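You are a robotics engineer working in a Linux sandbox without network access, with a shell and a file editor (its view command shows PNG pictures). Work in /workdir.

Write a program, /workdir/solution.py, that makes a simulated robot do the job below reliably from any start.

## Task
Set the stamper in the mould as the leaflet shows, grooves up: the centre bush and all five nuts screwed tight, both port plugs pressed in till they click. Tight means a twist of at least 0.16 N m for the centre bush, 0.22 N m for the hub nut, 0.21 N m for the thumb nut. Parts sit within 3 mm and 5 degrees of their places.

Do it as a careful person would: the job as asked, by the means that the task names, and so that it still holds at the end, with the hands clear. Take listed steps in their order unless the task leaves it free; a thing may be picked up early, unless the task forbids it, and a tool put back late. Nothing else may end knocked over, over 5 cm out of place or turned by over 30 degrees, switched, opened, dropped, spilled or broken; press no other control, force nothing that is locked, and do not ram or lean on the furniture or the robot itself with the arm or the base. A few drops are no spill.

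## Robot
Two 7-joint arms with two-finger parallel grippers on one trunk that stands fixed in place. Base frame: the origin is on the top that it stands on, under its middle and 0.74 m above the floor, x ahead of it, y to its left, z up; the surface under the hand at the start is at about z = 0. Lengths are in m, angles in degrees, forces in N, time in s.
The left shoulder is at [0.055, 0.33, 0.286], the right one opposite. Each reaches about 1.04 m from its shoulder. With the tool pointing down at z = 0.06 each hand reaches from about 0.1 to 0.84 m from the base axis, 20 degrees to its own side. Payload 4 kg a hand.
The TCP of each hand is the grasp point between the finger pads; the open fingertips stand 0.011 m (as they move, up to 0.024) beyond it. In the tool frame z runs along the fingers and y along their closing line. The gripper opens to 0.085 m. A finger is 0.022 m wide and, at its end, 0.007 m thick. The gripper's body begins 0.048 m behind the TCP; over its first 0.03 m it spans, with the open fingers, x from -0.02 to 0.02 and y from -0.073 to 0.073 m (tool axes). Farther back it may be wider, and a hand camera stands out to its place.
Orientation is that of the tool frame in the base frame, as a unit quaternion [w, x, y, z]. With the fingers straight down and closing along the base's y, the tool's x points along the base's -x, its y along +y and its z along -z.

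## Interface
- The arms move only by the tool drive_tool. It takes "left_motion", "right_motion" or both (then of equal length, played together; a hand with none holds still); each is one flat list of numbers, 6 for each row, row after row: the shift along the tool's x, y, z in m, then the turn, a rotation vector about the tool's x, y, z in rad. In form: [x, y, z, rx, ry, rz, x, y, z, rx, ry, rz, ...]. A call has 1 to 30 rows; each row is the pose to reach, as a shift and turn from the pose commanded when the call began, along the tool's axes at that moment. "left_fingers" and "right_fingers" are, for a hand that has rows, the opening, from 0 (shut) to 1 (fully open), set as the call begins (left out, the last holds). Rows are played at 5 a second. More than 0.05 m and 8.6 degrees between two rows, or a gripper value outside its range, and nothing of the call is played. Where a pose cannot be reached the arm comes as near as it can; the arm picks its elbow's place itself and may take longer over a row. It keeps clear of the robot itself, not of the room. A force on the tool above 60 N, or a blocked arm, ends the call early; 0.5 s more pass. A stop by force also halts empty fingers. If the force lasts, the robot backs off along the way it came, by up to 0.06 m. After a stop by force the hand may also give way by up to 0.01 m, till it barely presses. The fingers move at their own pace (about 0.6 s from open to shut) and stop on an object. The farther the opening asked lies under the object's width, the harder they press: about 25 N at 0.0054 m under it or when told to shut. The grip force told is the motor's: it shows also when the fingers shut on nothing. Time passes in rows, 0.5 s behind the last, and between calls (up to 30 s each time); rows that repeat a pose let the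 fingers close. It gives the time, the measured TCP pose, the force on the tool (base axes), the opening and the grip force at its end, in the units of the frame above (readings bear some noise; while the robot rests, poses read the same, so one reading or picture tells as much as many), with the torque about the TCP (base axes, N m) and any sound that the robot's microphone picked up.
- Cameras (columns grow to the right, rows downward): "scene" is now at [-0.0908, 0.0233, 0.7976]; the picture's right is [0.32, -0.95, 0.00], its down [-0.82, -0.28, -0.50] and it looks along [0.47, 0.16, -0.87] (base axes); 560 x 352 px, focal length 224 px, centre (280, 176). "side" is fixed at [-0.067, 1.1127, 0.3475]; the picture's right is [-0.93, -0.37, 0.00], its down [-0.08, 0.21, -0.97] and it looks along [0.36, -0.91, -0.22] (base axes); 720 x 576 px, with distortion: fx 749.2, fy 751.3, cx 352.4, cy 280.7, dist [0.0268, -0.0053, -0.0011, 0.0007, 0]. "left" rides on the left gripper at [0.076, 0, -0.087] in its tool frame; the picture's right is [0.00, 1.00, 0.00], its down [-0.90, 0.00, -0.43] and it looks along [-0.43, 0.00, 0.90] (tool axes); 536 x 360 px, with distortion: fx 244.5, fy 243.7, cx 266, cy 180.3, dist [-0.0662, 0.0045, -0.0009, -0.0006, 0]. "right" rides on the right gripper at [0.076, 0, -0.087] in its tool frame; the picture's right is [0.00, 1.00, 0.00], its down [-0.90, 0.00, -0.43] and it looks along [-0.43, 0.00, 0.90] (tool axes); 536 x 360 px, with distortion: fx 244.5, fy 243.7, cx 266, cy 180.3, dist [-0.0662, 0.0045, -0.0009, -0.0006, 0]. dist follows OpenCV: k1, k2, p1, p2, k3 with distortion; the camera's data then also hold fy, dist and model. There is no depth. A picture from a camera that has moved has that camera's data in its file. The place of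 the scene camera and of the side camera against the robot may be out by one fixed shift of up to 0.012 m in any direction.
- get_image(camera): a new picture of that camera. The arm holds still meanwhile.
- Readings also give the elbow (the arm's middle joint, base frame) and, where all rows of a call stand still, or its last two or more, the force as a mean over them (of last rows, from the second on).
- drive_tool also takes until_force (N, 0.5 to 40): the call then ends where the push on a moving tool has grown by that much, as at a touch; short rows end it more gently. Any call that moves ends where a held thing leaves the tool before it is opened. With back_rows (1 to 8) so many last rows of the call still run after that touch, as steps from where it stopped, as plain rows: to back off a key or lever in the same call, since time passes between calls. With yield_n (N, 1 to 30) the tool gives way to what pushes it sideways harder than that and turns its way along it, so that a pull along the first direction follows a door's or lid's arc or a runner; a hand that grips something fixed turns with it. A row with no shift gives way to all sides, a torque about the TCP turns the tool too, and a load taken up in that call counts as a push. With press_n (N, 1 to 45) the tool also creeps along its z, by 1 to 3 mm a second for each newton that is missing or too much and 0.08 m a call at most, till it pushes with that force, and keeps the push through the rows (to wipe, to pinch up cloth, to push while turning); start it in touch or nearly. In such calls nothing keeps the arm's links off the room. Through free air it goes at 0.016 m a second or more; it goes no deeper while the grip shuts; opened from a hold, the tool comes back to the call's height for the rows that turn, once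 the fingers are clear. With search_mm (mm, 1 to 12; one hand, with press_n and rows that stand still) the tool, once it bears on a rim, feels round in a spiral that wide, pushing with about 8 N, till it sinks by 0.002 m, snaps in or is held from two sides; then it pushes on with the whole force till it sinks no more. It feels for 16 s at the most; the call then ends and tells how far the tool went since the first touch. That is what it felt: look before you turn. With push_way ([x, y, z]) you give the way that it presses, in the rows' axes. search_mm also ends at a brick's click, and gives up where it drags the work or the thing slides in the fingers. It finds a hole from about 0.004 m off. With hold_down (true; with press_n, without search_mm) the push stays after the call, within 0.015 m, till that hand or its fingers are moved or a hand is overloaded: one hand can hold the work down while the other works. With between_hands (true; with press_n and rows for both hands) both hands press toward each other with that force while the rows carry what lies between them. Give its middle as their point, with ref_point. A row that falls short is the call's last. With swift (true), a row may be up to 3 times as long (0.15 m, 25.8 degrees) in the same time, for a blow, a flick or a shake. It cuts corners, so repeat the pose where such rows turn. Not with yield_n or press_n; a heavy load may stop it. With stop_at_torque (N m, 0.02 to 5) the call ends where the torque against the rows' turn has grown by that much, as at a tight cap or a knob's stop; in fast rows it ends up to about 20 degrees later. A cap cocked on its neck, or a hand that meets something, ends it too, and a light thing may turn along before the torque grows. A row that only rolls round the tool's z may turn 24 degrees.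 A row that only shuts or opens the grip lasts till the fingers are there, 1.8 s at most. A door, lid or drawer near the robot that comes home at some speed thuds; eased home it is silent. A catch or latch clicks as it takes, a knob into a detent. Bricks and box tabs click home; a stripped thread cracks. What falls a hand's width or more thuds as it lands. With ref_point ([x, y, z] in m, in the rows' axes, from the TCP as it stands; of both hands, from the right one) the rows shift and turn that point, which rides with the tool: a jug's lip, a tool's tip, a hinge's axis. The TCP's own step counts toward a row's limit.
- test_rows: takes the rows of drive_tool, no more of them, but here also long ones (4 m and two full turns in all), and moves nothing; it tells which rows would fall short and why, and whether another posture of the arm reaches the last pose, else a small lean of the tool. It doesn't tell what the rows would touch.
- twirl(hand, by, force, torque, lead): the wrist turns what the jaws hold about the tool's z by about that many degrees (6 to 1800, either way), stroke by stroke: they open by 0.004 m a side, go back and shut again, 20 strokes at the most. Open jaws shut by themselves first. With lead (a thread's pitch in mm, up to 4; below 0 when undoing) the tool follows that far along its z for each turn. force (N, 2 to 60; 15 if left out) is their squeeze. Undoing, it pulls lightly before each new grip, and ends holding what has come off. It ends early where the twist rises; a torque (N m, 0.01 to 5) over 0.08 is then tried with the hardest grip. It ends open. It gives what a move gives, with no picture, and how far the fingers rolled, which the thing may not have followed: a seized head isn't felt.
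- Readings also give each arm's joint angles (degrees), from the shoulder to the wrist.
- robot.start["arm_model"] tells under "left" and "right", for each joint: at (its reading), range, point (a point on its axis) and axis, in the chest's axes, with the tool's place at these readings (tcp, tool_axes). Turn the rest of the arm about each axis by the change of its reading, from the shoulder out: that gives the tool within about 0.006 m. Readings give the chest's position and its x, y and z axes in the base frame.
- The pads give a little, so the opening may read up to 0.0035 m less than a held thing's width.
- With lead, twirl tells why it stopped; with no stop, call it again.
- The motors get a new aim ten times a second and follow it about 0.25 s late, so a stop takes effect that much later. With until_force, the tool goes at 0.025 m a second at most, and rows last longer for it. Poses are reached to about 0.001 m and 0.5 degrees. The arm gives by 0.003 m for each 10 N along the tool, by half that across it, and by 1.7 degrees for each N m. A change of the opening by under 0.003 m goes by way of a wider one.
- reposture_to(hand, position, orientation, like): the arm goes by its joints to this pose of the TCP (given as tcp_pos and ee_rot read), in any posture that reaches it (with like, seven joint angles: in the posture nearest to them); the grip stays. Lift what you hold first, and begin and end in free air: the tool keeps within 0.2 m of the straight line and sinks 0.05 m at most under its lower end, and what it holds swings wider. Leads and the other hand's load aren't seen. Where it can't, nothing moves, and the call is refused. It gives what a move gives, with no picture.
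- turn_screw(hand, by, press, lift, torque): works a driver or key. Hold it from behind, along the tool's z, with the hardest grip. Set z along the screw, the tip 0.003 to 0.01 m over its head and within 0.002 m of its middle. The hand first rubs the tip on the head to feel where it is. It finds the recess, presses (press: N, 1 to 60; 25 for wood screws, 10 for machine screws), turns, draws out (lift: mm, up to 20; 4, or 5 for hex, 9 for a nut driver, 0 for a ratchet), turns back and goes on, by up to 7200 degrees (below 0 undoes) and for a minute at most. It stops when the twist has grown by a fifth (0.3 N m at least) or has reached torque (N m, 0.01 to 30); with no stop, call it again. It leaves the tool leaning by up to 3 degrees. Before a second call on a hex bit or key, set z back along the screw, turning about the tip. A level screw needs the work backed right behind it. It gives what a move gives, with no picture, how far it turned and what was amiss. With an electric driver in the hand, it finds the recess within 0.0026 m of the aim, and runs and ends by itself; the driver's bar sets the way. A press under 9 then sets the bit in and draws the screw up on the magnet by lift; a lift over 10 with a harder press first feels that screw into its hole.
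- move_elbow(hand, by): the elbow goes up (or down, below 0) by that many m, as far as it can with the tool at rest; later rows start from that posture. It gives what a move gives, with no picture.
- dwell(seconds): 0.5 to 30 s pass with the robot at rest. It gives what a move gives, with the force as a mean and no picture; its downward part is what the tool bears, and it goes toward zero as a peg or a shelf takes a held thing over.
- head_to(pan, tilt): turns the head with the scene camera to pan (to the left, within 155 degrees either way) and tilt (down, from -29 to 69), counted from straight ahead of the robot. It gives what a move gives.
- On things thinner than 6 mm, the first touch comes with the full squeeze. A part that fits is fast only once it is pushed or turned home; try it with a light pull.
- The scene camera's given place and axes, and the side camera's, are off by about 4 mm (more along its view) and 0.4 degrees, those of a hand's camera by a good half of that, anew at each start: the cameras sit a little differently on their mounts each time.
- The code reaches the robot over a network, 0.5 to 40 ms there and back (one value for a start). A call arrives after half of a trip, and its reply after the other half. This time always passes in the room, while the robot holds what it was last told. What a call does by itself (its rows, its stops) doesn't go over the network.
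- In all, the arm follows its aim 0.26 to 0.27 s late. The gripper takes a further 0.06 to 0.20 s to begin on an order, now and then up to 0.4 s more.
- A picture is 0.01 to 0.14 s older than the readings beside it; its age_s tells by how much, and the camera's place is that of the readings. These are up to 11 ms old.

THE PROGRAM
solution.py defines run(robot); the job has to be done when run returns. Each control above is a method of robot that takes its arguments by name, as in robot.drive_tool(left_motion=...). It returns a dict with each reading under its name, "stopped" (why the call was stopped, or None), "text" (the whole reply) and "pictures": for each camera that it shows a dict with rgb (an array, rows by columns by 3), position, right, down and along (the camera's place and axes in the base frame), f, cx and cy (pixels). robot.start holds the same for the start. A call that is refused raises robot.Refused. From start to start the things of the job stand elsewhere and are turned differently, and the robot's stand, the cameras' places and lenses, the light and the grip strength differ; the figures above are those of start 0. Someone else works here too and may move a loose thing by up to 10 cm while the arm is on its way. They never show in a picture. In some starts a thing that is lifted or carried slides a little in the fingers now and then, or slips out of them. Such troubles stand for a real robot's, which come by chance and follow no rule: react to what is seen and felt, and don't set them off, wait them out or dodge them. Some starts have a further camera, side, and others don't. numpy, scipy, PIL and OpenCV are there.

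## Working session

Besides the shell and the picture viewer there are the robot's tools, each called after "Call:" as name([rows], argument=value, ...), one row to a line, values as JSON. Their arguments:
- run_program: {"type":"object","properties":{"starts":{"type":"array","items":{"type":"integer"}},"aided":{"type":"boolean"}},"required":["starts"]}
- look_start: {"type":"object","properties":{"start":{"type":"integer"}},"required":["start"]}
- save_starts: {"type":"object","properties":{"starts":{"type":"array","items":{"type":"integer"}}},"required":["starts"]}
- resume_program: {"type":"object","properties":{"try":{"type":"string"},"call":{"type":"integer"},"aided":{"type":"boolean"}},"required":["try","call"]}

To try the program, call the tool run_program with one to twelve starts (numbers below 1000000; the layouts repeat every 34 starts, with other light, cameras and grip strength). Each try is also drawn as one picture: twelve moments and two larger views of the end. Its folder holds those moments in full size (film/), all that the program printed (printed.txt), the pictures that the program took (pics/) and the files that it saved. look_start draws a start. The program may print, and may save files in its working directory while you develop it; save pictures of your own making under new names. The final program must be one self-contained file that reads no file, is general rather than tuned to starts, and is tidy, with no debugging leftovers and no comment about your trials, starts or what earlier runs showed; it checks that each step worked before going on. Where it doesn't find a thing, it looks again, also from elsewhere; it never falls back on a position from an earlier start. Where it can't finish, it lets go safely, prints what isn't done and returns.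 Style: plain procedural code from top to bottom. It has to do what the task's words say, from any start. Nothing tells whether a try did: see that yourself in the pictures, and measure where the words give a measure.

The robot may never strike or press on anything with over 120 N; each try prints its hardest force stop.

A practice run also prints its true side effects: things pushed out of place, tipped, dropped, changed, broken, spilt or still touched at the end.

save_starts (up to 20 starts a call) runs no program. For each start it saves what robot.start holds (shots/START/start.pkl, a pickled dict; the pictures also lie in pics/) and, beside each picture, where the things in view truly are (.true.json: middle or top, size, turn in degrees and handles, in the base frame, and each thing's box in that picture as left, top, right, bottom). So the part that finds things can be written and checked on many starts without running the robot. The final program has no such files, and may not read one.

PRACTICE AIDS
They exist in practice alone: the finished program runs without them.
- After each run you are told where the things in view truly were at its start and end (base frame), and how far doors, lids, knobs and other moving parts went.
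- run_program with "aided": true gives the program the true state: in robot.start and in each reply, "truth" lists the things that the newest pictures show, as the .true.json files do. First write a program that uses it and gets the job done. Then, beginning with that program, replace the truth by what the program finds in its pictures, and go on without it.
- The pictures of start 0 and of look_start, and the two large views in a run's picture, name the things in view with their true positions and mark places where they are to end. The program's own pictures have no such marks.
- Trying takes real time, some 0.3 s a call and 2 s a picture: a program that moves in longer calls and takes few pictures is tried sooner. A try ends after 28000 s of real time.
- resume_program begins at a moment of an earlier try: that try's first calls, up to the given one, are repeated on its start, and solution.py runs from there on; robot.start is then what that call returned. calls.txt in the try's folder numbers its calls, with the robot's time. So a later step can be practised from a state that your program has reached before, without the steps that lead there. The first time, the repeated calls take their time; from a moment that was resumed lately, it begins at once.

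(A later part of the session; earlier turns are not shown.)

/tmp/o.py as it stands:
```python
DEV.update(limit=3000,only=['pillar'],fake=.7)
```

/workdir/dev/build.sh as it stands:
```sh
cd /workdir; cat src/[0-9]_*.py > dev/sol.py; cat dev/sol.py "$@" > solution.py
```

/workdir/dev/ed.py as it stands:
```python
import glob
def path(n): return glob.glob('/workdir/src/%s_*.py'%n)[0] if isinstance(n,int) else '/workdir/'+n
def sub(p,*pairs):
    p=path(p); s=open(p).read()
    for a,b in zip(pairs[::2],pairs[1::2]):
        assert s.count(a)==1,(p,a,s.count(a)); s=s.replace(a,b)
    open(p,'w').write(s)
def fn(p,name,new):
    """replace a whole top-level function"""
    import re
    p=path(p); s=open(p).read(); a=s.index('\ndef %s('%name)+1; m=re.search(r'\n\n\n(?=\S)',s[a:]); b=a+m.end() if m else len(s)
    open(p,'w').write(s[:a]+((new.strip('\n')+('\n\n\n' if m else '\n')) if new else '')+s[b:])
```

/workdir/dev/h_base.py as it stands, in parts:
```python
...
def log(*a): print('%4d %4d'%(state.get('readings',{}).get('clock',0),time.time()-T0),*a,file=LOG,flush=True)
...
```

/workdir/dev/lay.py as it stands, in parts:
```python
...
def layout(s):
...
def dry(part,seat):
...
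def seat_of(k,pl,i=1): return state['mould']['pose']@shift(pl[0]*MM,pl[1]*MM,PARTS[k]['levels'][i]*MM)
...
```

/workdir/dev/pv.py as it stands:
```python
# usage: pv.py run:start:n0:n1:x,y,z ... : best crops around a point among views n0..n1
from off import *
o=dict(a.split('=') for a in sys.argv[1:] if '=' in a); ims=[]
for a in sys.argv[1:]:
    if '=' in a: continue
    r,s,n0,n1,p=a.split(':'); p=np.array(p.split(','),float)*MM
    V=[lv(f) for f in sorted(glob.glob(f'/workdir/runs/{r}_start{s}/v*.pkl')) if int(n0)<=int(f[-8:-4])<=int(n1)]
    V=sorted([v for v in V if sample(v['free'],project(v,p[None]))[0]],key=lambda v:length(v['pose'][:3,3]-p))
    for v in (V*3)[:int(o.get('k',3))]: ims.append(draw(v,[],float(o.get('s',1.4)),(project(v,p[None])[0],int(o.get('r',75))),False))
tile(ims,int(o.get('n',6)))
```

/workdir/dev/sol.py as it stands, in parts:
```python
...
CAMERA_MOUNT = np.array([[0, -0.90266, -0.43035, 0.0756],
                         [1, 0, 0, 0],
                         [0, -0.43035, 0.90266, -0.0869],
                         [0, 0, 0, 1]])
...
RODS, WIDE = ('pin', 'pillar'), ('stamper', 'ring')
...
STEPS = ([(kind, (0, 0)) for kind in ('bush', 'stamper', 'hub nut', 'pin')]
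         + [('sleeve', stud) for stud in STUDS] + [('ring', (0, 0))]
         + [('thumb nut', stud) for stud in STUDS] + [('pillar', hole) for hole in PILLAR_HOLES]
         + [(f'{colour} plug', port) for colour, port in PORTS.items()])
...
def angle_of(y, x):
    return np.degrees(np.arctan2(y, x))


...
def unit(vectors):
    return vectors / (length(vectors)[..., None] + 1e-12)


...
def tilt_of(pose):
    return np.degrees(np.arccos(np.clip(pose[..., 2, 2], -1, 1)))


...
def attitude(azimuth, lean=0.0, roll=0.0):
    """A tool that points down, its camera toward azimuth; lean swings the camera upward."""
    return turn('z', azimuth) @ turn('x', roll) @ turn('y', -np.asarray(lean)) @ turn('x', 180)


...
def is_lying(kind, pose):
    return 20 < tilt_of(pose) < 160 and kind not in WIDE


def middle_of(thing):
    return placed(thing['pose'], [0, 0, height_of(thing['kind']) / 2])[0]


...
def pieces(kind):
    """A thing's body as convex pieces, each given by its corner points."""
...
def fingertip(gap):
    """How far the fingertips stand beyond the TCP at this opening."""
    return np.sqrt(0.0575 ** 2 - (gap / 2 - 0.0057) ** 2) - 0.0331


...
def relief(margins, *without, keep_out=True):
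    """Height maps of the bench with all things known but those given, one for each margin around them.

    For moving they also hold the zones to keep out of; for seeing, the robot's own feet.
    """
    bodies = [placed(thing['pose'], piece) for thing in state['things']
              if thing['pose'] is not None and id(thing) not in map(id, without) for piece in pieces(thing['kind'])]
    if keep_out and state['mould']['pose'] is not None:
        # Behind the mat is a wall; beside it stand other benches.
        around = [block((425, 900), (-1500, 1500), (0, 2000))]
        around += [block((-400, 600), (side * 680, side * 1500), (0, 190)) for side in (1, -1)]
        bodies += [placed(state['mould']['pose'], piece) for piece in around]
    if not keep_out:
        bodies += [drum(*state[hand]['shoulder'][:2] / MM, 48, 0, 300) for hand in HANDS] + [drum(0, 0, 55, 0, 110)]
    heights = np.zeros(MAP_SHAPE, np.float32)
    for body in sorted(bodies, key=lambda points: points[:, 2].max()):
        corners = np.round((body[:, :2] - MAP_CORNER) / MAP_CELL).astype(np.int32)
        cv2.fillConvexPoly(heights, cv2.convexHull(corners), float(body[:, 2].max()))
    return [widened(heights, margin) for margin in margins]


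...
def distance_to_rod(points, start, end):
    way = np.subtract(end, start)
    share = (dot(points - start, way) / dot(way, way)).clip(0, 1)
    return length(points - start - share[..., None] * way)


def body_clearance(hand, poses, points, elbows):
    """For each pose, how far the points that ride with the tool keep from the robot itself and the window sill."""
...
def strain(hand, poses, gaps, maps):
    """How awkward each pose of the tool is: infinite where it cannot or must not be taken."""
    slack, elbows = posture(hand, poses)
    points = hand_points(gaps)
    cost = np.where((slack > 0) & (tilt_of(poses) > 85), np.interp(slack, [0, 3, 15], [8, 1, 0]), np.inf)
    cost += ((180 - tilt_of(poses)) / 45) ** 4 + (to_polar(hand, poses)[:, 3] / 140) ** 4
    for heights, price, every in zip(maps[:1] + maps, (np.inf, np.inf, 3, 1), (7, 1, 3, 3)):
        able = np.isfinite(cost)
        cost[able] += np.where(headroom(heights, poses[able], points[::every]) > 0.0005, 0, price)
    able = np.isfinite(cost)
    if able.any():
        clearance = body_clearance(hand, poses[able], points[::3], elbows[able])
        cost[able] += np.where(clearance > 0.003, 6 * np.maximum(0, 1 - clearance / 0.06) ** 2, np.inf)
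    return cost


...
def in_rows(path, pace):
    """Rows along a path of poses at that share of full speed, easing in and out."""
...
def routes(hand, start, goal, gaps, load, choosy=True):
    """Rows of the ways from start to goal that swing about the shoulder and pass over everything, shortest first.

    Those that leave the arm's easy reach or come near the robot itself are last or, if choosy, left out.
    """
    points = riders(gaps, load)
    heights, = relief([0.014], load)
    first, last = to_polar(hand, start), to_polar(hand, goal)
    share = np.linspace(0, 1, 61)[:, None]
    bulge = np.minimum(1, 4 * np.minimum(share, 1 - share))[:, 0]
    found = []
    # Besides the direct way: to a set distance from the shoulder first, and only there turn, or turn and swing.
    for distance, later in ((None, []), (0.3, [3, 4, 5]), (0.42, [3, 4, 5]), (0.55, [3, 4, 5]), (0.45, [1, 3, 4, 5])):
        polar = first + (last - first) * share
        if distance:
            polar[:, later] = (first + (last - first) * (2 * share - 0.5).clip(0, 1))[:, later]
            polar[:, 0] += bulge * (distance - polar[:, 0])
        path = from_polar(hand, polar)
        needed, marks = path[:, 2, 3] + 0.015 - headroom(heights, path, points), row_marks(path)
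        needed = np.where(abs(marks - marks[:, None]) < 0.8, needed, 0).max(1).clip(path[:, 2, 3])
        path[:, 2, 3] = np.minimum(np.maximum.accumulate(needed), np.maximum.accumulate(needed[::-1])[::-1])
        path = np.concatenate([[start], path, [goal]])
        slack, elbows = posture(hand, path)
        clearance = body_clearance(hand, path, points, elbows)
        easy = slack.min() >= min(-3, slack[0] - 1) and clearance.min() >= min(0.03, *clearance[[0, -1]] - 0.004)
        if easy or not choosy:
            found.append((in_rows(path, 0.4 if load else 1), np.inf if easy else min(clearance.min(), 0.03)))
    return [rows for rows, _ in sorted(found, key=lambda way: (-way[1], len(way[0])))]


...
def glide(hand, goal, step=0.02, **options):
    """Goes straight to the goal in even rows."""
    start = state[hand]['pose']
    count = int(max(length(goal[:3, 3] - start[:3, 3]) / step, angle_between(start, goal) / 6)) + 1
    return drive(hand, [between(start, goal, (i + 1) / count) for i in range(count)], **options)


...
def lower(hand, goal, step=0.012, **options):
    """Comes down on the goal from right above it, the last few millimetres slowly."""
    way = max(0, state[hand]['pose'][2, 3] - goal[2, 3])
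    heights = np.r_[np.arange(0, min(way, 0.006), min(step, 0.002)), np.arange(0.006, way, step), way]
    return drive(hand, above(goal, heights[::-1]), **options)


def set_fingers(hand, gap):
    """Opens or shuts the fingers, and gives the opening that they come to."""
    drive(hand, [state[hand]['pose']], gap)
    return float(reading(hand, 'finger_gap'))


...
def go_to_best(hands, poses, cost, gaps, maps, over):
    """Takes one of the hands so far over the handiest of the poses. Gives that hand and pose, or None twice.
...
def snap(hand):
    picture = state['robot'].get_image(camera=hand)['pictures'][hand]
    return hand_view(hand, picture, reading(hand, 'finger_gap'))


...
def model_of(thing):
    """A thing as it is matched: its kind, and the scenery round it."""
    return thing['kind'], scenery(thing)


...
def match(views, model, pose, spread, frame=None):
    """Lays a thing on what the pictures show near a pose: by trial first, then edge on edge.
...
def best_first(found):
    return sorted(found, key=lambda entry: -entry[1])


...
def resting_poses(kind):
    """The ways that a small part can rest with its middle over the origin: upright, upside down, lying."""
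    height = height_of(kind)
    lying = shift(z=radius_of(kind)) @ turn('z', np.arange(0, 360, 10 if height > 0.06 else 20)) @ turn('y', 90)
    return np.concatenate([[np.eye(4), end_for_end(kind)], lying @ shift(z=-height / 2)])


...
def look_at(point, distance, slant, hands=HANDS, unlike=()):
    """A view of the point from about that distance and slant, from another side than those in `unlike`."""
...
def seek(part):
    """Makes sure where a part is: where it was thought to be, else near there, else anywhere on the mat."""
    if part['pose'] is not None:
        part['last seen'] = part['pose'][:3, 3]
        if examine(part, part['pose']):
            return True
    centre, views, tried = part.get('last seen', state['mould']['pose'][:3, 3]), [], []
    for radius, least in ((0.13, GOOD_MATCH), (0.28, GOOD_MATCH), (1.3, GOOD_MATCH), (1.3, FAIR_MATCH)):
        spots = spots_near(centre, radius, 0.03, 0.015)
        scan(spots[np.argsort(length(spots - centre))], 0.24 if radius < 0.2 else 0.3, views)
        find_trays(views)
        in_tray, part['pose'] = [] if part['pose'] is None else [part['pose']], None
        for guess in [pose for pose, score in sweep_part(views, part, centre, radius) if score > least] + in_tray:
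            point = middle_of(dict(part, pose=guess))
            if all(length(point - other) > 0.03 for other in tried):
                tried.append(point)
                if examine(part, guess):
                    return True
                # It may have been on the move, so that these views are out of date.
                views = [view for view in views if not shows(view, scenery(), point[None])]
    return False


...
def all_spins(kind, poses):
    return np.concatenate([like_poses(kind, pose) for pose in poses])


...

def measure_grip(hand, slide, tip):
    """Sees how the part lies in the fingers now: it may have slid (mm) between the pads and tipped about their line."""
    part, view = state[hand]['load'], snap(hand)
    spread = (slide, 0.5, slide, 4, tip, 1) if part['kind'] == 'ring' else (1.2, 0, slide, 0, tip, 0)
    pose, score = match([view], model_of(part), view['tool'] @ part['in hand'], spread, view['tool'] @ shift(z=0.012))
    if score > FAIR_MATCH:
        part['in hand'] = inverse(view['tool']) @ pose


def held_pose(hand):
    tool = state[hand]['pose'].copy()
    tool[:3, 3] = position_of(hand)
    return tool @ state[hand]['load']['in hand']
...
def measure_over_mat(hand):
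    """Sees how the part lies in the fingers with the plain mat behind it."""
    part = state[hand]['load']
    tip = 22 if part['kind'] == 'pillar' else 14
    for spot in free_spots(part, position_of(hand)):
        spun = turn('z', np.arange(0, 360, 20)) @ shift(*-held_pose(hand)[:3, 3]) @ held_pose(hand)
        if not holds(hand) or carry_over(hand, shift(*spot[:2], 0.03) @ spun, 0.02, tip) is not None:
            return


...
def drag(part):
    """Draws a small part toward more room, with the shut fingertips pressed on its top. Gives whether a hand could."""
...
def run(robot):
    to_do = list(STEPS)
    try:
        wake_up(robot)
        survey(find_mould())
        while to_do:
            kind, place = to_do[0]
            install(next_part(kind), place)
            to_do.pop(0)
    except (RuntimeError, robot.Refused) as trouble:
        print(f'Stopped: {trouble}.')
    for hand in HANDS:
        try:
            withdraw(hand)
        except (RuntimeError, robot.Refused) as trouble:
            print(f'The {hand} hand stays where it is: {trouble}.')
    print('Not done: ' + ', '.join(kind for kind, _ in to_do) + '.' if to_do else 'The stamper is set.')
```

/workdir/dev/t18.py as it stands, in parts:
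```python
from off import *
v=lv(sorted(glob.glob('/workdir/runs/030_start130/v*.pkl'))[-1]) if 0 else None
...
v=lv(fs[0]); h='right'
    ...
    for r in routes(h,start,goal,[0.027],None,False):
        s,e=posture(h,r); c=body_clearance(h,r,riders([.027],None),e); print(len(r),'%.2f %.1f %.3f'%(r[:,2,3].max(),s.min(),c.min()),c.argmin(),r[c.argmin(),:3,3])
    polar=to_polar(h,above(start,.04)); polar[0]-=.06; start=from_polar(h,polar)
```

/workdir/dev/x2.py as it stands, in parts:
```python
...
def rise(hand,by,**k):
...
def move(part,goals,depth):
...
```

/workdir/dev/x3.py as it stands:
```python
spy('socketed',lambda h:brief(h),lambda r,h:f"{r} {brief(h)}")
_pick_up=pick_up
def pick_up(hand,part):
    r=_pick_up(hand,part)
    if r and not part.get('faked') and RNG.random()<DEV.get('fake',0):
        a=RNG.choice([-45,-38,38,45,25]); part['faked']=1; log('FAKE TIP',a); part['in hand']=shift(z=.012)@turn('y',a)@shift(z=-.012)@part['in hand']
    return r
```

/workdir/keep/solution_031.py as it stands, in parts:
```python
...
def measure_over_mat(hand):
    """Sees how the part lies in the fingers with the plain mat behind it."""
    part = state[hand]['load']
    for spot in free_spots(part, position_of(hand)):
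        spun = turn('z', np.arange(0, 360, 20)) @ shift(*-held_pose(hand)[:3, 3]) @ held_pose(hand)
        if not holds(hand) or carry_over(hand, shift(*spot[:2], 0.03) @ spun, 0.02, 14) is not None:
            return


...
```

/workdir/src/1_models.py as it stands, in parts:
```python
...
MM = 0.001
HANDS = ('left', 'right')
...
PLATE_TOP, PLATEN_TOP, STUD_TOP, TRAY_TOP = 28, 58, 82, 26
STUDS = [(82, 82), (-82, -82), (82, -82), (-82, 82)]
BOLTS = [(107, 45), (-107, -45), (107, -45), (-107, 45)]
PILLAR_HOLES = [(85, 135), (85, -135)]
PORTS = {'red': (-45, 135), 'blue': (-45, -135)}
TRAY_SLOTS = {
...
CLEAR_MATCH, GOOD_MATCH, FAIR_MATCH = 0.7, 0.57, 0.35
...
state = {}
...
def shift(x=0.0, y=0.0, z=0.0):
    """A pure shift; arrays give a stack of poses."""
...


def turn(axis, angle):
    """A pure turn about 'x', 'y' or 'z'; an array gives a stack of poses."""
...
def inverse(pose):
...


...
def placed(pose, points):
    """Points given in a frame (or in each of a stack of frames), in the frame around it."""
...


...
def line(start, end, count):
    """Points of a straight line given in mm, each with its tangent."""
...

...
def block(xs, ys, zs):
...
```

```bash
cd /workdir; dev/T 032_start103 380 495 log 250 20; dev/T 032_start103 383 500 rd 170 40; tail -8 runs/032_start103/calls.txt; cd dev; python3 pv.py 032:103:241:270:768,562,11 k=4 r=130 s=1.1 n=4
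```

```text
 383 396 scan -> 37 views
 383 400 find_trays -> ['[216.6 389. 0. ] tilt 0.0 yaw 81.3','[202.9 -281. 0. ] tilt 0.0 yaw 85.0']
 383 461 sweep_part -> pillar #241 c=[762.1 554.8 22.1] tilt 87/90 err=[-3.9 2.8 11.1] 0.69/87/0 0.68/90/4 0.66/91/84 0.39/90/658 0.39/90/579
 439 506 sweep_part -> pillar #259 c=[767.1 552.5 11.5] tilt 91/90 err=[1.1 0.5 0.5] 0.69/91/0 0.62/90/6 0.61/90/87 0.60/91/87 0.58/82/5
 439 512 examine -> True c=[767.1 552.5 11.5] tilt 91/90 err=[1.1 0.5 0.5]
 439 512 seek -> True
 439 513 drag c=[767.1 552.5 11.5] tilt 91/90 err=[1.1 0.5 0.5]
 484 564 ! #266 stopped in (left hand): TOUCH
 489 567 before rise p=[751.1 552.4 40.8] F=[0.3 -0.9 5. ] M=[-2. -5. 1.] gap=0.0 g=27.0
 490 568 drag -> True
 490 568 seek pillar
240 383.4 drive_ r travel<go_to_best p [11.9,-585.7,215.7] F [-0.2,-0.4,0.9] M [-0.01,-0.01,-0.02] gap 85.2 J [-63,3,44,123,-6,59,-25] 
242 414.3 drive_ l glide<rise p [-15.0,741.2,264.5] F [0.2,-0.1,0.2] M [-0.05,-0.01,0.03] gap 85.0 J [-67,21,47,95,-16,71,17] 
243 417.0 repost l straighten<travel<go_to_best<look_at p [-14.7,741.7,264.2] F [0.5,0.8,0.0] M [0.02,0.04,0.01] gap 85.0 J [-98,17,3,94,-1,69,1] 
245 418.5 drive_ r glide<rise p [10.6,-585.3,251.3] F [-0.7,0.8,0.3] M [0.0,0.0,0.03] gap 85.2 J [-62,-1,43,118,-2,66,-29] 
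246 421.0 repost r straighten<park<travel<go_to_best p [10.6,-585.1,252.0] F [-0.3,-0.9,-0.3] M [0.01,-0.07,0.01] gap 85.2 J [-62,-1,43,118,-2,66,-30] 
249 423.1 drive_ r park<travel p [-12.0,-745.2,249.3] F [-0.1,0.4,-0.4] M [0.01,-0.01,0.0] gap 85.2 J [-72,21,39,96,-14,68,14] 
251 428.0 drive_ l travel<go_to_best p [740.7,554.7,90.5] F [-1.6,0.5,0.1] M [-0.02,-0.02,0.02] gap 85.0 J [-18,52,9,72,-28,36,-138] 
254 429.9 drive_ l travel<go_to_best p [716.5,582.2,118.4] F [0.1,1.5,0.2] M [-0.09,0.03,-0.02] gap 85.0 J [-32,55,-4,60,-23,55,-108] 
257 434.8 drive_ l travel<go_to_best p [480.3,556.9,118.3] F [-0.1,0.2,0.5] M [0.03,0.0,0.01] gap 85.0 J [-35,53,-27,70,28,87,8] 
258 439.3 drive_ l travel<go_to_best p [716.7,528.2,117.6] F [-0.5,-0.4,-0.1] M [-0.01,0.01,-0.03] gap 85.0 J [-39,57,-52,78,70,52,119] 
260 451.9 drive_ l glide<rise p [716.5,527.2,238.0] F [-0.2,-0.2,0.5] M [-0.01,0.06,-0.02] gap 85.0 J [-40,50,-59,69,61,64,130] 
261 454.9 repost l straighten<travel<go_to_best<drag p [716.7,527.1,238.5] F [-0.1,-0.8,0.6] M [0.02,-0.04,-0.01] gap 85.0 J [-18,39,-8,69,17,49,154] 
264 478.9 drive_ l travel<go_to_best p [466.1,447.7,151.9] F [0.2,-0.4,-0.8] M [0.01,0.01,-0.02] gap 0.0 J [2,45,36,80,-21,86,16] 
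265 484.1 drive_ l travel<go_to_best p [748.0,543.1,71.4] F [-0.1,-0.6,-0.2] M [-0.03,-0.01,-0.02] gap 0.0 J [5,65,58,72,-77,59,-116] 
266 487.1 drive_ l lower<drag p [749.8,541.2,41.0] F [1.2,0.9,0.3] M [0.01,0.01,-0.01] gap 0.0 J [4,67,56,72,-79,56,-115] stopped in (left hand): TOUCH
267 488.2 drive_ l drag p [750.0,541.2,40.9] F [-2.2,-1.8,6.8] M [-0.02,-0.08,0.03] gap 0.0 J [4,67,56,73,-79,55,-114] 
269 489.6 drive_ l glide<drag p [751.5,551.7,40.7] F [0.3,-0.9,5.0] M [-0.02,-0.05,0.01] gap 0.0 J [3,67,56,71,-79,56,-114] 
270 490.9 drive_ l glide<rise p [750.8,551.4,75.9] F [-0.4,-0.3,-1.3] M [-0.02,-0.04,0.01] gap 0.0 J [3,65,57,70,-75,59,-118] 
271 493.7 drive_ l glide<rise p [750.3,551.5,196.2] F [0.9,-0.1,0.8] M [-0.01,0.01,0.01] gap 0.0 J [4,57,63,63,-68,70,-127] 
272 496.8 repost l straighten<travel<go_to_best<look_at p [750.2,551.5,196.7] F [0.4,-0.8,0.3] M [0.01,0.01,0.05] gap 0.0 J [-17,46,11,62,-22,51,-147] 
266 487.1 s drive_tool
267 488.2 s drive_tool
268 488.2 s get_image
269 489.6 s drive_tool
270 490.9 s drive_tool
271 493.7 s drive_tool
272 496.8 s reposture_to
273 496.8 s get_image
```

View /tmp/m.png

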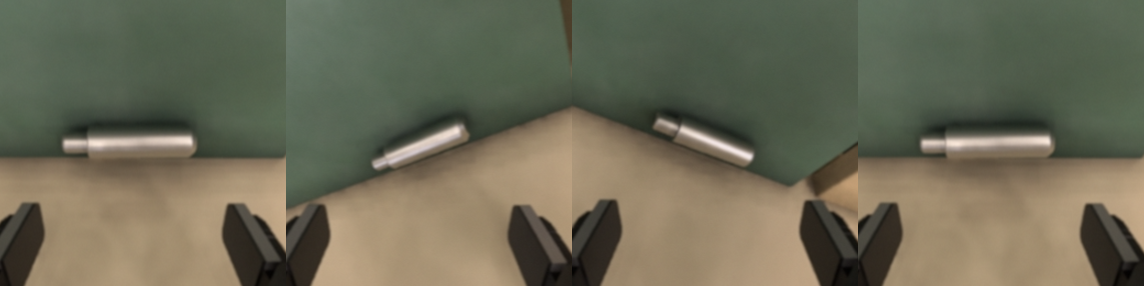

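```bash
cd /workdir; grep -n "body_clearance" src/*.py dev/*.py | cut -c1-120; python3 - <<'E'
import sys; sys.path.insert(0,'dev')
from ed import *
fn(2,'body_clearance','''def clearances(hand, poses, points, elbows):
    """How far the points that ride with the tool keep, at each pose, from the robot itself, the wall and its sill."""
    points = placed(poses, points)
    rods = [(state[h]['shoulder'] * [1, 1, 0], state[h]['shoulder'], 0.05) for h in HANDS]
    rods += [(state[hand]['shoulder'], elbows[:, None], 0.05),
             ((0, 0, 0), (0, 0, 0.05), 0.055), ((0, 0, 0.09), (0.07, 0, 0.09), 0.03),
             ((0, 0, 0.1), (-0.1, 0, 0.8), 0.03)]
    gaps = [np.min([distance_to_rod(points, a, b) - radius for a, b, radius in rods], 0)]
    if state['mould']['pose'] is not None:
        x, _, z = np.moveaxis(placed(inverse(state['mould']['pose']), points), -1, 0)
        gaps += [WALL * MM + 0.003 - x - 0.1 * z.clip(0, 0.15), np.hypot(x - 0.58, z - 0.33) - 0.2]
    return np.min(gaps, -1)
''')
sub(2,'''        # Behind the mat is a wall; beside it stand other benches.
        around = [block((425, 900), (-1500, 1500), (0, 2000))]
''','''        # Behind the mat is the foot of the wall; beside it stand other benches.
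        around = [block((WALL, 900), (-1500, 1500), (0, 40))]
''','''        clearance = body_clearance(hand, poses[able], points[::3], elbows[able])
''','''        clearance = clearances(hand, poses[able], points[::3], elbows[able]).min(0)
''','''        clearance = body_clearance(hand, path, points, elbows)
        easy = slack.min() >= min(-3, slack[0] - 1) and clearance.min() >= min(0.03, *clearance[[0, -1]] - 0.004)
        if easy or not choosy:
            found.append((in_rows(path, 0.4 if load else 1), np.inf if easy else min(clearance.min(), 0.03)))
''','''        room = clearances(hand, path, points, elbows)
        spare = (room.min(1) - np.minimum(0.03, room[:, [0, -1]].min(1) - 0.004)).min()
        easy = slack.min() >= min(-3, slack[0] - 1) and spare >= 0
        if easy or not choosy:
            found.append((in_rows(path, 0.4 if load else 1), easy + min(spare, 0)))
''','''come near the robot itself are last''','''come near the robot or the wall are last''')
sub(1,'''PORTS = {''','''WALL = 425  # behind the mould's middle
PORTS = {''')
sub(4,'''0.24 if radius < 0.2 else 0.3, views)
''','''0.24 if radius < 0.2 else 0.3, views)
        if not views:
            continue
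''')
sub(5,'''    tip = 22 if part['kind'] == 'pillar' else 14
''','','''spun, 0.02, tip) is not''','''spun, 0.02, 14) is not''')
fn(5,'measure_grip','''def measure_grip(hand, slide, tip):
    """Sees how the part lies in the fingers now: it may have slid (mm) between the pads and tipped about their line."""
    part, view = state[hand]['load'], snap(hand)
    spread = (slide, 0.5, slide, 4, tip, 1) if part['kind'] == 'ring' else (1.2, 0, slide, 0, tip, 0)
    model, pads, guess = model_of(part), view['tool'] @ shift(z=0.012), view['tool'] @ part['in hand']
    pose, score = match([view], model, guess, spread, pads)
    if part['kind'] == 'pillar' and tip > 10 and score <= FAIR_MATCH:
        swung = pads @ turn('y', [-70, -50, -30, 30, 50, 70]) @ inverse(pads) @ guess
        pose, score = best_first(match([view], model, guess, (3, 0, 3, 0, 9, 0), pads) for guess in swung)[0]
    if score > FAIR_MATCH:
        part['in hand'] = inverse(view['tool']) @ pose
''')
sub(6,'''    except (RuntimeError, robot.Refused) as trouble:
        print(f'Stopped''','''    except Exception as trouble:
        print(f'Stopped''')
E
python3 - <<'E'
import re
p='/workdir/src/1_models.py'; s=open(p).read()
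s=s.replace("WALL = 425  # behind the mould's middle\n","").replace("STUDS = [(82, 82)","WALL = 425  # behind the mould's middle\nSTUDS = [(82, 82)")
open(p,'w').write(s)
E
awk 'length>120' src/*.py; cd dev; sh build.sh; sed -i 's/body_clearance(h,r,riders(\[.027\],None),e)/clearances(h,r,riders([.027],None),e).min(0)/' t18.py; python3 t18.py | head -12; cat plug.py; cat lay.py | head -60; python3 t16.py 032:103:259:pillar
```

```text
src/2_motion.py:91:def body_clearance(hand, poses, points, elbows):
src/2_motion.py:114:        clearance = body_clearance(hand, poses[able], points[::3], elbows[able])
src/2_motion.py:180:        clearance = body_clearance(hand, path, points, elbows)
dev/sol.py:365:def body_clearance(hand, poses, points, elbows):
dev/sol.py:388:        clearance = body_clearance(hand, poses[able], points[::3], elbows[able])
dev/sol.py:454:        clearance = body_clearance(hand, path, points, elbows)
dev/t18.py:13:        s,e=posture(h,r); c=body_clearance(h,r,riders([.027],None),e); print(len(r),'%.2f %.1f %.3f'%(r[:,
dev/t6.py:6:    P=shift(z=np.arange(0,.2,.03))@v['tool']; s,e=posture(h,P); print(s,body_clearance(h,P,pts,e)*1000)
[  0.71  63.39   0.11 -63.08  71.18  -0.26]
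False 46 0.3272426559988316 1.4714679541605165
False 41 0.32117250779457873 -10.291583898154911
False 42 0.32117250779457873 3.0083925665476983
False 47 0.32395105069164104 12.797998771260595
False 48 0.3207455546814455 14.879933715065121
attempt 0
46 0.33 1.5 0.010 18 [ 0.7  -0.29  0.33]
41 0.32 -10.3 0.004 9 [0.71 0.06 0.32]
42 0.32 3.0 -0.026 11 [ 0.74 -0.04  0.32]
47 0.32 12.8 -0.087 15 [ 0.8  -0.19  0.32]
48 0.32 14.9 -0.150 16 [ 0.88 -0.21  0.3 ]
from t21 import *
import t16
rng=np.random.default_rng(int(sys.argv[1])); k='red plug'
for n in range(int(sys.argv[2])):
    s=rng.integers(34); part=late(s); seat=seat_of(k,PORTS[rng.choice(['red','blue'])]); H,=relief([0],part,keep_out=False); body=np.vstack(pieces(k)); a=part['pose'][:3,3]; M=seat_of(k,(0,0))[:3,3]
    while True:
        c=a+rng.normal(0,.06,3) if len(sys.argv)<4 else M+[rng.uniform(.3,.42),rng.uniform(-.62,.62),0]
        p=shift(*c[:2],0)@turn('z',rng.random()*360)@resting_poses(k)[rng.choice([0,1,1,2,2])]
        if height_at(H,placed(p,body)).max()==0 and c[0]>0 and abs(c[1]-M[1])<.63: break
    part['pose']=p; t=time.time(); m=middle_of(part)*1000; r=''; pickle.dump((state['things'],part),open(f'/tmp/case_p{sys.argv[1]}:{n}.pkl','wb'))
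    for j in range(6):
        Q=part['pose']; r+=dry(part,seat)
        if not r.endswith('NONE'): break
        r=r[:-4]
        if not drag(part): r+='NODRAG'; break
        Q=part['pose']; v=state['stroke']; ac=unit(np.cross(Q[:3,2],[0,0,1]))*is_lying(k,Q); v=v-ac*(v@ac)/2; part['pose']=shift(*v)@Q; r+='d(%.0f,%.0f)'%tuple(v[:2]*1000)
    else: r+='ENDLESS'
    if len(r)>18 or 'd' in r or 'NO' in r: print(f'\np{sys.argv[1]}:{n}',s,m.round(),'rel',(m-M*1000).round()[:2],'to',(seat[:2,3]*1000).round(),'tilt %.0f dir %.0f'%(tilt_of(p),angle_of(p[1,2],p[0,2])),r,round(time.time()-t),'s',flush=True)
    else: print(r.count('>'),end='',flush=True)
from off import *
import os
def mould_of(s):
    f='/workdir/dev/moulds.pkl'; D=pickle.load(open(f,'rb')) if os.path.exists(f) else {}
    if s not in D:
        reset(); p=pickle.load(open(f'/workdir/shots/{s}/start.pkl','rb'))['pictures']['scene']; v=make_view(p,camera_pose(p))
        spots=np.column_stack(grid(np.arange(0.2,0.6,0.012),np.arange(-0.55,0.55,0.012),0))
        D[s]=sweep_large([v],state['mould'],shift(*spots.T),np.arange(-24,25,6),(8,8,0,0,0,3))[0]; pickle.dump(D,open(f,'wb'))
    return D[s]
def layout(s):
    M,sc=mould_of(s); reset(); T=json.load(open(f'/workdir/shots/{s}/pics/000_scene.true.json'))['things']
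    M=shift(round((M[0,3]-.01)/.05)*.05+.01,round((M[1,3]-.03)/.05)*.05+.03); state['mould']['pose']=M; P={}
    for t in T:
        k=[a for a,b in NAMES.items() if b==t['name']][0]; c=t['centre']
        th=add_thing(k,shift(*c)@turn('z',t['yaw'])@turn('y',t['tilt'])@shift(z=-height_of(k)/2)); P.setdefault(k,[]).append(th)
    state['things']+=[dict(kind='sleeve tray',pose=P['sleeve'][1]['pose']@shift(0,-.025,-.0265)),dict(kind='nut tray',pose=P['thumb nut'][2]['pose']@shift(0,-.025,-.026))]
    for k in('ring','stamper'): p=P[k][0]['pose']; add_thing(k+' stand',shift(*p[:2,3])@turn('z',(yaw_of(p)+45)%90-45))
    add_thing('leaflet',M@shift(x=.22))
    for h in HANDS: state[h]['parked']=True
    return P
def fake_travel(hand,goal,gap=None,then=()):
    if not routes(hand,state[hand]['pose'],goal,[FULL_GAP,gap or .03],state[hand]['load']): return False
    state[hand].update(pose=goal,parked=False); o=OTHER[hand]; state[o].update(parked=True,pose=from_polar(o,[.42,100*SIDE[o],.25,0,0,0])); state['then']=then; return True
sol.travel=fake_travel
def dry(part,seat):
    o=''; goals=like_poses(part['kind'],seat)
    for _ in range(4):
        for cramped,targets in ((c,t) for c in (False,True) if any(any(takes(part,r,c)) for r in resting_poses(part['kind'])[[0,-1]]) for t in itertools.chain([goals],stopovers(part,goals))):
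            h=reach_for(part,targets,cramped)
            if h: break
        else: return o+'NONE'
        pick,place=state['then'][0][0],state['then'][2][0]; o+=f"{h[0].upper() if cramped else h[0]}{'e' if part['gaps'][0]!=PARTS[part['kind']]['width']*MM else ''}{180-tilt_of(pick):.0f}"
        part['pose']=place@part['in hand']; state[h]['pose']=above(place,.06)
        if targets is goals: return o
        o+=f'/{180-tilt_of(place):.0f}>'
    return o+'LOOP'
def seat_of(k,pl,i=1): return state['mould']['pose']@shift(pl[0]*MM,pl[1]*MM,PARTS[k]['levels'][i]*MM)
if __name__=='__main__':
  for s in map(int,sys.argv[1:]):
    P=layout(s); t0=time.time(); o=f"{s} {state['mould']['pose'][:2,3]} {mould_of(s)[1]:.2f}"; last=None
    for k,pl in STEPS[:-1]:
        part=P[k].pop(); r=dry(part,seat_of(k,pl)); part['pose']=seat_of(k,pl,2)
        sp=PARTS[k]; H=part['pose']
        for tips,gap in [(placed(H,[0,0,(sp['zone'][0]+3.5)*MM])[0],sp['width']*MM)]*('thread' in sp)+[(placed(H,[-sp['bore']*MM,0,height_of(k)])[0],0)]*('thread' in sp or k=='pin' or 'plug' in k):
            try: h,p=come_over(part,tips,gap,.035); sl=posture(h,p[None])[0][0]; o+=f' {k}{pl}{h[0]}{sl:.1f}'*int(sl<5)
            except RuntimeError: o+=f' {k}{pl}:NOOVER'
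        if len(r)>3 or r[0].isupper() or int(r[1:])>24: o+=f' {k}:{r}'
    print(o,round(time.time()-t0),'s',flush=True)
032:103:259 0.69 [1.3 0.4 0.6] tilt 91/90
032:103:259:pillar rel [409.13 520.91  11.59] axis [-0.02  1.   -0.01] NONE 2s [-8. -0.] NONE 2s [-15.  -0.] L36 5s 
```

```bash
cd /workdir; python3 - <<'E'
import sys; sys.path.insert(0,'dev')
from ed import *
sub(2,'''        spare = (room.min(1) - np.minimum(0.03, room[:, [0, -1]].min(1) - 0.004)).min()
        easy = slack.min() >= min(-3, slack[0] - 1) and spare >= 0
        if easy or not choosy:
            found.append((in_rows(path, 0.4 if load else 1), easy + min(spare, 0)))
''','''        least, wanted = room.min(1), np.minimum(0.03, room[:, [0, -1]].min(1) - 0.004)
        easy = slack.min() >= min(-3, slack[0] - 1) and all(least >= wanted)
        if easy or not choosy and all(least[1:] >= np.minimum(0, wanted[1:])):
            found.append((in_rows(path, 0.4 if load else 1), easy + min(0, *least - wanted)))
''')
E
cd dev; sh build.sh; cat t21.py | head -20; cat > wall.py <<'E'
from t21 import *
import t16
rng=np.random.default_rng(int(sys.argv[1])); K=sys.argv[3].replace('_',' ').split(',')
for n in range(int(sys.argv[2])):
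    k=K[n%len(K)]; s=rng.integers(34); P=layout(s)
    for q,pl in STEPS:
        if q==k: break
        P[q].pop().update(pose=seat_of(q,pl,2),done=True)
    part=P[k].pop(); seat=seat_of(k,pl); M=seat_of(k,(0,0))[:3,3]; body=np.vstack(pieces(k))
    y=rng.choice([rng.uniform(-.58,-.42),rng.uniform(.34,.58)]); R=resting_poses(k)[2 if k in RODS or rng.random()<.7 else rng.integers(2)]
    p=turn('z',rng.choice([90,-90])+rng.normal(0,5 if k in RODS else 25))@R; p=shift(M[0]+.427-rng.uniform(0,.008)-placed(p,body)[:,0].max(),M[1]+y)@p
    part['pose']=p; t=time.time(); m=middle_of(part)*1000; pickle.dump((state['things'],part),open(f'/tmp/case_w{sys.argv[1]}:{n}.pkl','wb')); r=''
    sol.snap=lambda h:{'pose':state[h]['pose']@CAMERA_MOUNT}
    for j in range(8):
        V=[]; Q=part['pose']; pt=middle_of(part); part['pose']=None
        for _ in range(3): V+=look_at(pt,.17,27,unlike=V)
        part['pose']=Q
        if len(V)<2: r+='NOLOOK'; break
        r+=dry(part,seat)
        if not r.endswith('NONE'): break
        r=r[:-4]
        if not drag(part): r+='NODRAG'; break
        Q=part['pose']; v=state['stroke']; ac=unit(np.cross(Q[:3,2],[0,0,1]))*is_lying(k,Q); v=v-ac*(v@ac)/2; part['pose']=shift(*v)@Q; r+='d(%.0f,%.0f)'%tuple(v[:2]*1000)
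    else: r+='ENDLESS'
    print(f'w{sys.argv[1]}:{n}',k,s,m.round(),'rel',(m-M*1000).round()[:2],'tilt %.0f dir %.0f'%(tilt_of(p),angle_of(p[1,2],p[0,2])),r,round(time.time()-t),'s',flush=True)
E
timeout 550 python3 wall.py 1 14 pillar,red_plug,pin,bush,sleeve,hub_nut,thumb_nut > /tmp/a.txt 2>&1 & timeout 550 python3 wall.py 2 14 pillar,red_plug,pin,bush,sleeve,hub_nut,thumb_nut > /tmp/b.txt 2>&1; wait; cat /tmp/a.txt /tmp/b.txt
```

```text
from lay import *
def late(s):
    P=layout(s)
    for k,pl in STEPS[:-2]:
        part=P[k].pop(); part.update(pose=seat_of(k,pl,2),done=True)
    return P['red plug'][0]
if __name__=='__main__':
    part=late(5); print('start tilt',tilt_of(part['pose']))
    add_thing('blue plug',shift(.177,-.21)); part['pose']=shift(.135,-.183)@resting_poses('red plug')[1]
    goals=like_poses('red plug',seat_of('red plug',PORTS['red']))
    print([ (s[:2]*1000).round() for s in free_spots(part,middle_of(part))])
    for c in (0,1): print([any(takes(part,r,c)) for r in resting_poses('red plug')[[0,-1]]])
    for T in stopovers(part,goals):
        P=part['pose']; r=next(plans(part,T),None); part['pose']=P
        print((T[0,:3,3]*1000).round(),round(tilt_of(T[0])),len(T),r and (round(r[0],1),r[1]))
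    print(dry(part,seat_of('red plug',PORTS['red'])))
w1:0 pillar 16 [769. 205.  11.] rel [409. 375.] tilt 90 dir -85 d(-8,-0)d(-15,-0)d(-14,-0)L28/20>l45 32 s
w1:1 red plug 32 [721. 468.  11.] rel [411. 438.] tilt 90 dir -89 d(-8,-0)d(-15,-0)Le20/0>l40 40 s
w1:2 pin 27 [ 780. -524.    4.] rel [ 420. -454.] tilt 90 dir 90 NODRAG 4 s
w1:3 bush 15 [ 756. -717.   15.] rel [ 396. -547.] tilt 90 dir -58 Re30/0>l30 13 s
w1:4 sleeve 25 [776. 200.   9.] rel [416. 470.] tilt 90 dir -85 d(0,10)d(0,10)d(0,10)d(0,10)d(0,10)d(0,10)d(0,10)d(0,10)ENDLESS 61 s
w1:5 hub nut 5 [ 764. -400.    7.] rel [ 404. -480.] tilt 180 dir 77 d(-34,0)r45/45>r45 37 s
w1:6 thumb nut 1 [766. 524.  14.] rel [406. 494.] tilt 90 dir -92 Le30/0>r45 7 s
w1:7 pillar 19 [769. 501.  11.] rel [409. 521.] tilt 90 dir 93 d(-8,-0)d(-15,-0)d(-10,-0)L28 16 s
w1:8 red plug 5 [764. 466.  11.] rel [404. 386.] tilt 90 dir -68 d(-14,-4)Le30/0>l40 11 s
w1:9 pin 22 [778. 183.   4.] rel [418. 453.] tilt 90 dir -90 NODRAG 8 s
w1:10 bush 9 [763. 771.  15.] rel [403. 541.] tilt 90 dir 96 Le30/0>r35 10 s
w1:11 sleeve 33 [778. 286.  16.] rel [418. 456.] tilt 180 dir 109 d(-41,11)l50/40>l40 12 s
w1:12 hub nut 16 [761. 368.   7.] rel [401. 538.] tilt 0 dir 0 l32 1 s
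w1:13 thumb nut 30 [ 770. -567.    8.] rel [ 410. -447.] tilt 0 dir 0 d(-37,10)r32 26 s
w2:0 pillar 28 [ 766. -602.   11.] rel [ 406. -532.] tilt 90 dir 99 d(-14,-4)d(-15,-0)R36 11 s
w2:1 red plug 3 [775.  83.  11.] rel [415. 353.] tilt 90 dir 114 d(-8,-2)d(-14,-4)L51 4 s
w2:2 pin 25 [ 776. -743.    4.] rel [ 416. -473.] tilt 90 dir 93 NODRAG 3 s
w2:3 bush 21 [ 762. -687.   15.] rel [ 402. -517.] tilt 90 dir 98 Re30/0>l35 12 s
w2:4 sleeve 33 [ 769. -602.    9.] rel [ 409. -432.] tilt 90 dir -128 d(-15,4)R30/30>l40 46 s
w2:5 hub nut 3 [ 762. -708.   20.] rel [ 402. -438.] tilt 90 dir -83 d(-15,-0)d(-15,-0)d(-10,-0)R22/10>l40 76 s
w2:6 thumb nut 26 [769. 475.   8.] rel [409. 445.] tilt 0 dir 0 L32 4 s
w2:7 pillar 3 [769. 195.  11.] rel [409. 465.] tilt 90 dir 81 d(-14,4)d(-14,4)L28/20>l35 31 s
w2:8 red plug 7 [ 771. -238.   17.] rel [ 411. -468.] tilt 180 dir 115 R30/60>r0/0>l35 39 s
w2:9 pin 13 [ 780. -627.    4.] rel [ 420. -457.] tilt 90 dir 93 NODRAG 4 s
w2:10 bush 26 [768. 375.  27.] rel [408. 345.] tilt 0 dir 0 NODRAG 47 s
w2:11 sleeve 21 [774. 395.  16.] rel [414. 565.] tilt 0 dir 0 L32 1 s
w2:12 hub nut 18 [759. 535.  20.] rel [399. 505.] tilt 90 dir 83 Le30/0>r40 8 s
w2:13 thumb nut 1 [ 770. -424.   14.] rel [ 410. -454.] tilt 90 dir 67 d(-8,2)d(-14,4)R28/20>l15 11 s
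```

```bash
cd /workdir; cat >> dev/x3.py <<'E'
__install=_install
def _install(part,place):
    k=part['kind']; M=state['mould']['pose'][:3,3]
    if RNG.random()<DEV.get('wall',{}).get(k,0):
        y=RNG.choice([RNG.uniform(-.55,-.42),RNG.uniform(.35,.55)]); part['faked']=1
        G=all_spins(k,shift(M[0]+.33,M[1]+y)@turn('z',np.array([90,-90])+RNG.normal(0,10))@resting_poses(k)[2])
        for _ in range(3):
            if not (part['sure'] and part['pose'] is not None or seek(part)): break
            h=move(part,G,0)
            if h:
                P=shift(M[0]+.295,M[1]+y,.009)@attitude([90,-90])@shift(z=-fingertip(0))
                h,p=go_to_best(HANDS,P,0,[0],relief([0],part),.04)
                if h: set_fingers(h,0); lower(h,p); glide(h,shift(x=.035)@p,.018); rise(h,.05); state['robot'].dwell(seconds=3)
                part.update({'last seen':part['pose'][:3,3],'pose':None,'sure':False}); log('DROP WALL',k); break
    __install(part,place)
E
echo "DEV.update(limit=4000,only=['pillar','red plug','blue plug','sleeve'],fake=1,wall={'pillar':.6,'red plug':.9,'blue plug':.5,'sleeve':.2})" > /tmp/o.py; sh dev/build.sh dev/h_base.py dev/x2.py dev/x3.py /tmp/o.py; sed -n 7,31p dev/h_base.py | cut -c1-250
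```

```text
def short(s):
    for a,b in (("the force on the tool changed by as much as was asked; the commanded pose now lies on the row's line, as far along as the tool got",'TOUCH'),('; the commanded pose is now the measured one',' =M'),('it sank and bears again, or is hel
    return s
def extra(r): return short(' | '.join(l for l in r['text'].split('\n') if l and not l.startswith(('left_','right_','chest','head pan','clock','left joints','right joints','stops so','truth'))))
class Spy:
    def __init__(s,r): s._r=r; s.start=r.start; s.Refused=r.Refused; DEV['truth']=r.start.get('truth')
    def __getattr__(s,n):
        def f(**k):
            t=time.time()
            if t-T0>DEV.get('limit',400): raise TimeoutError('dev limit')
            try: r=getattr(s._r,n)(**k)
            except s.Refused as e: log('REFUSED',n,e); raise
            DEV['n']+=1; d=DEV['t'].setdefault(n,[0,0]); d[0]+=1; d[1]+=time.time()-t
            if 'left_joint angles' in r:
                h=k.get('hand') or ('left' if 'left_motion' in k else 'right')
                print(DEV['n'],'%.1f'%r['clock'],n[:6],h[0],'<'.join(f.name for f in traceback.extract_stack()[-2:-6:-1] if f.name not in('g','drive')),'p',np.round(np.array(r[h+'_tcp_pos'])*1000,1).tolist(),'F',r[h+'_wrist_force'],'M',r[h+'_moment']
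            if n=='get_image': DEV['truth']=r.get('truth')
            elif n=='test_rows':
                if any('fall short' in x for x in r): log('   test:',[str(v)[:130] for x,v in r.items() if 'fall short' in x])
            elif extra(r): log('   ! #%d'%DEV['n'],extra(r)[:330])
            return r
        return f
def brief(h): return f"p={position_of(h)*1000} F={reading(h,'wrist_force')} M={np.round(reading(h,'moment')*100)} gap={reading(h,'finger_gap')*1000:.1f} g={reading(h,'grip_force')}"
def pstr(P): return 'None' if P is None else f"{P[:3,3]*1000} tilt {tilt_of(P):.1f} yaw {yaw_of(P):.1f}"
NAMES={'bush':'centre bush','stamper':'nickel stamper','hub nut':'hub nut','pin':'centre pin','sleeve':'spacer sleeve','ring':'clamp ring','thumb nut':'thumb nut','pillar':'guide pillar','red plug':'red port plug','blue plug':'blue port plug'}
```

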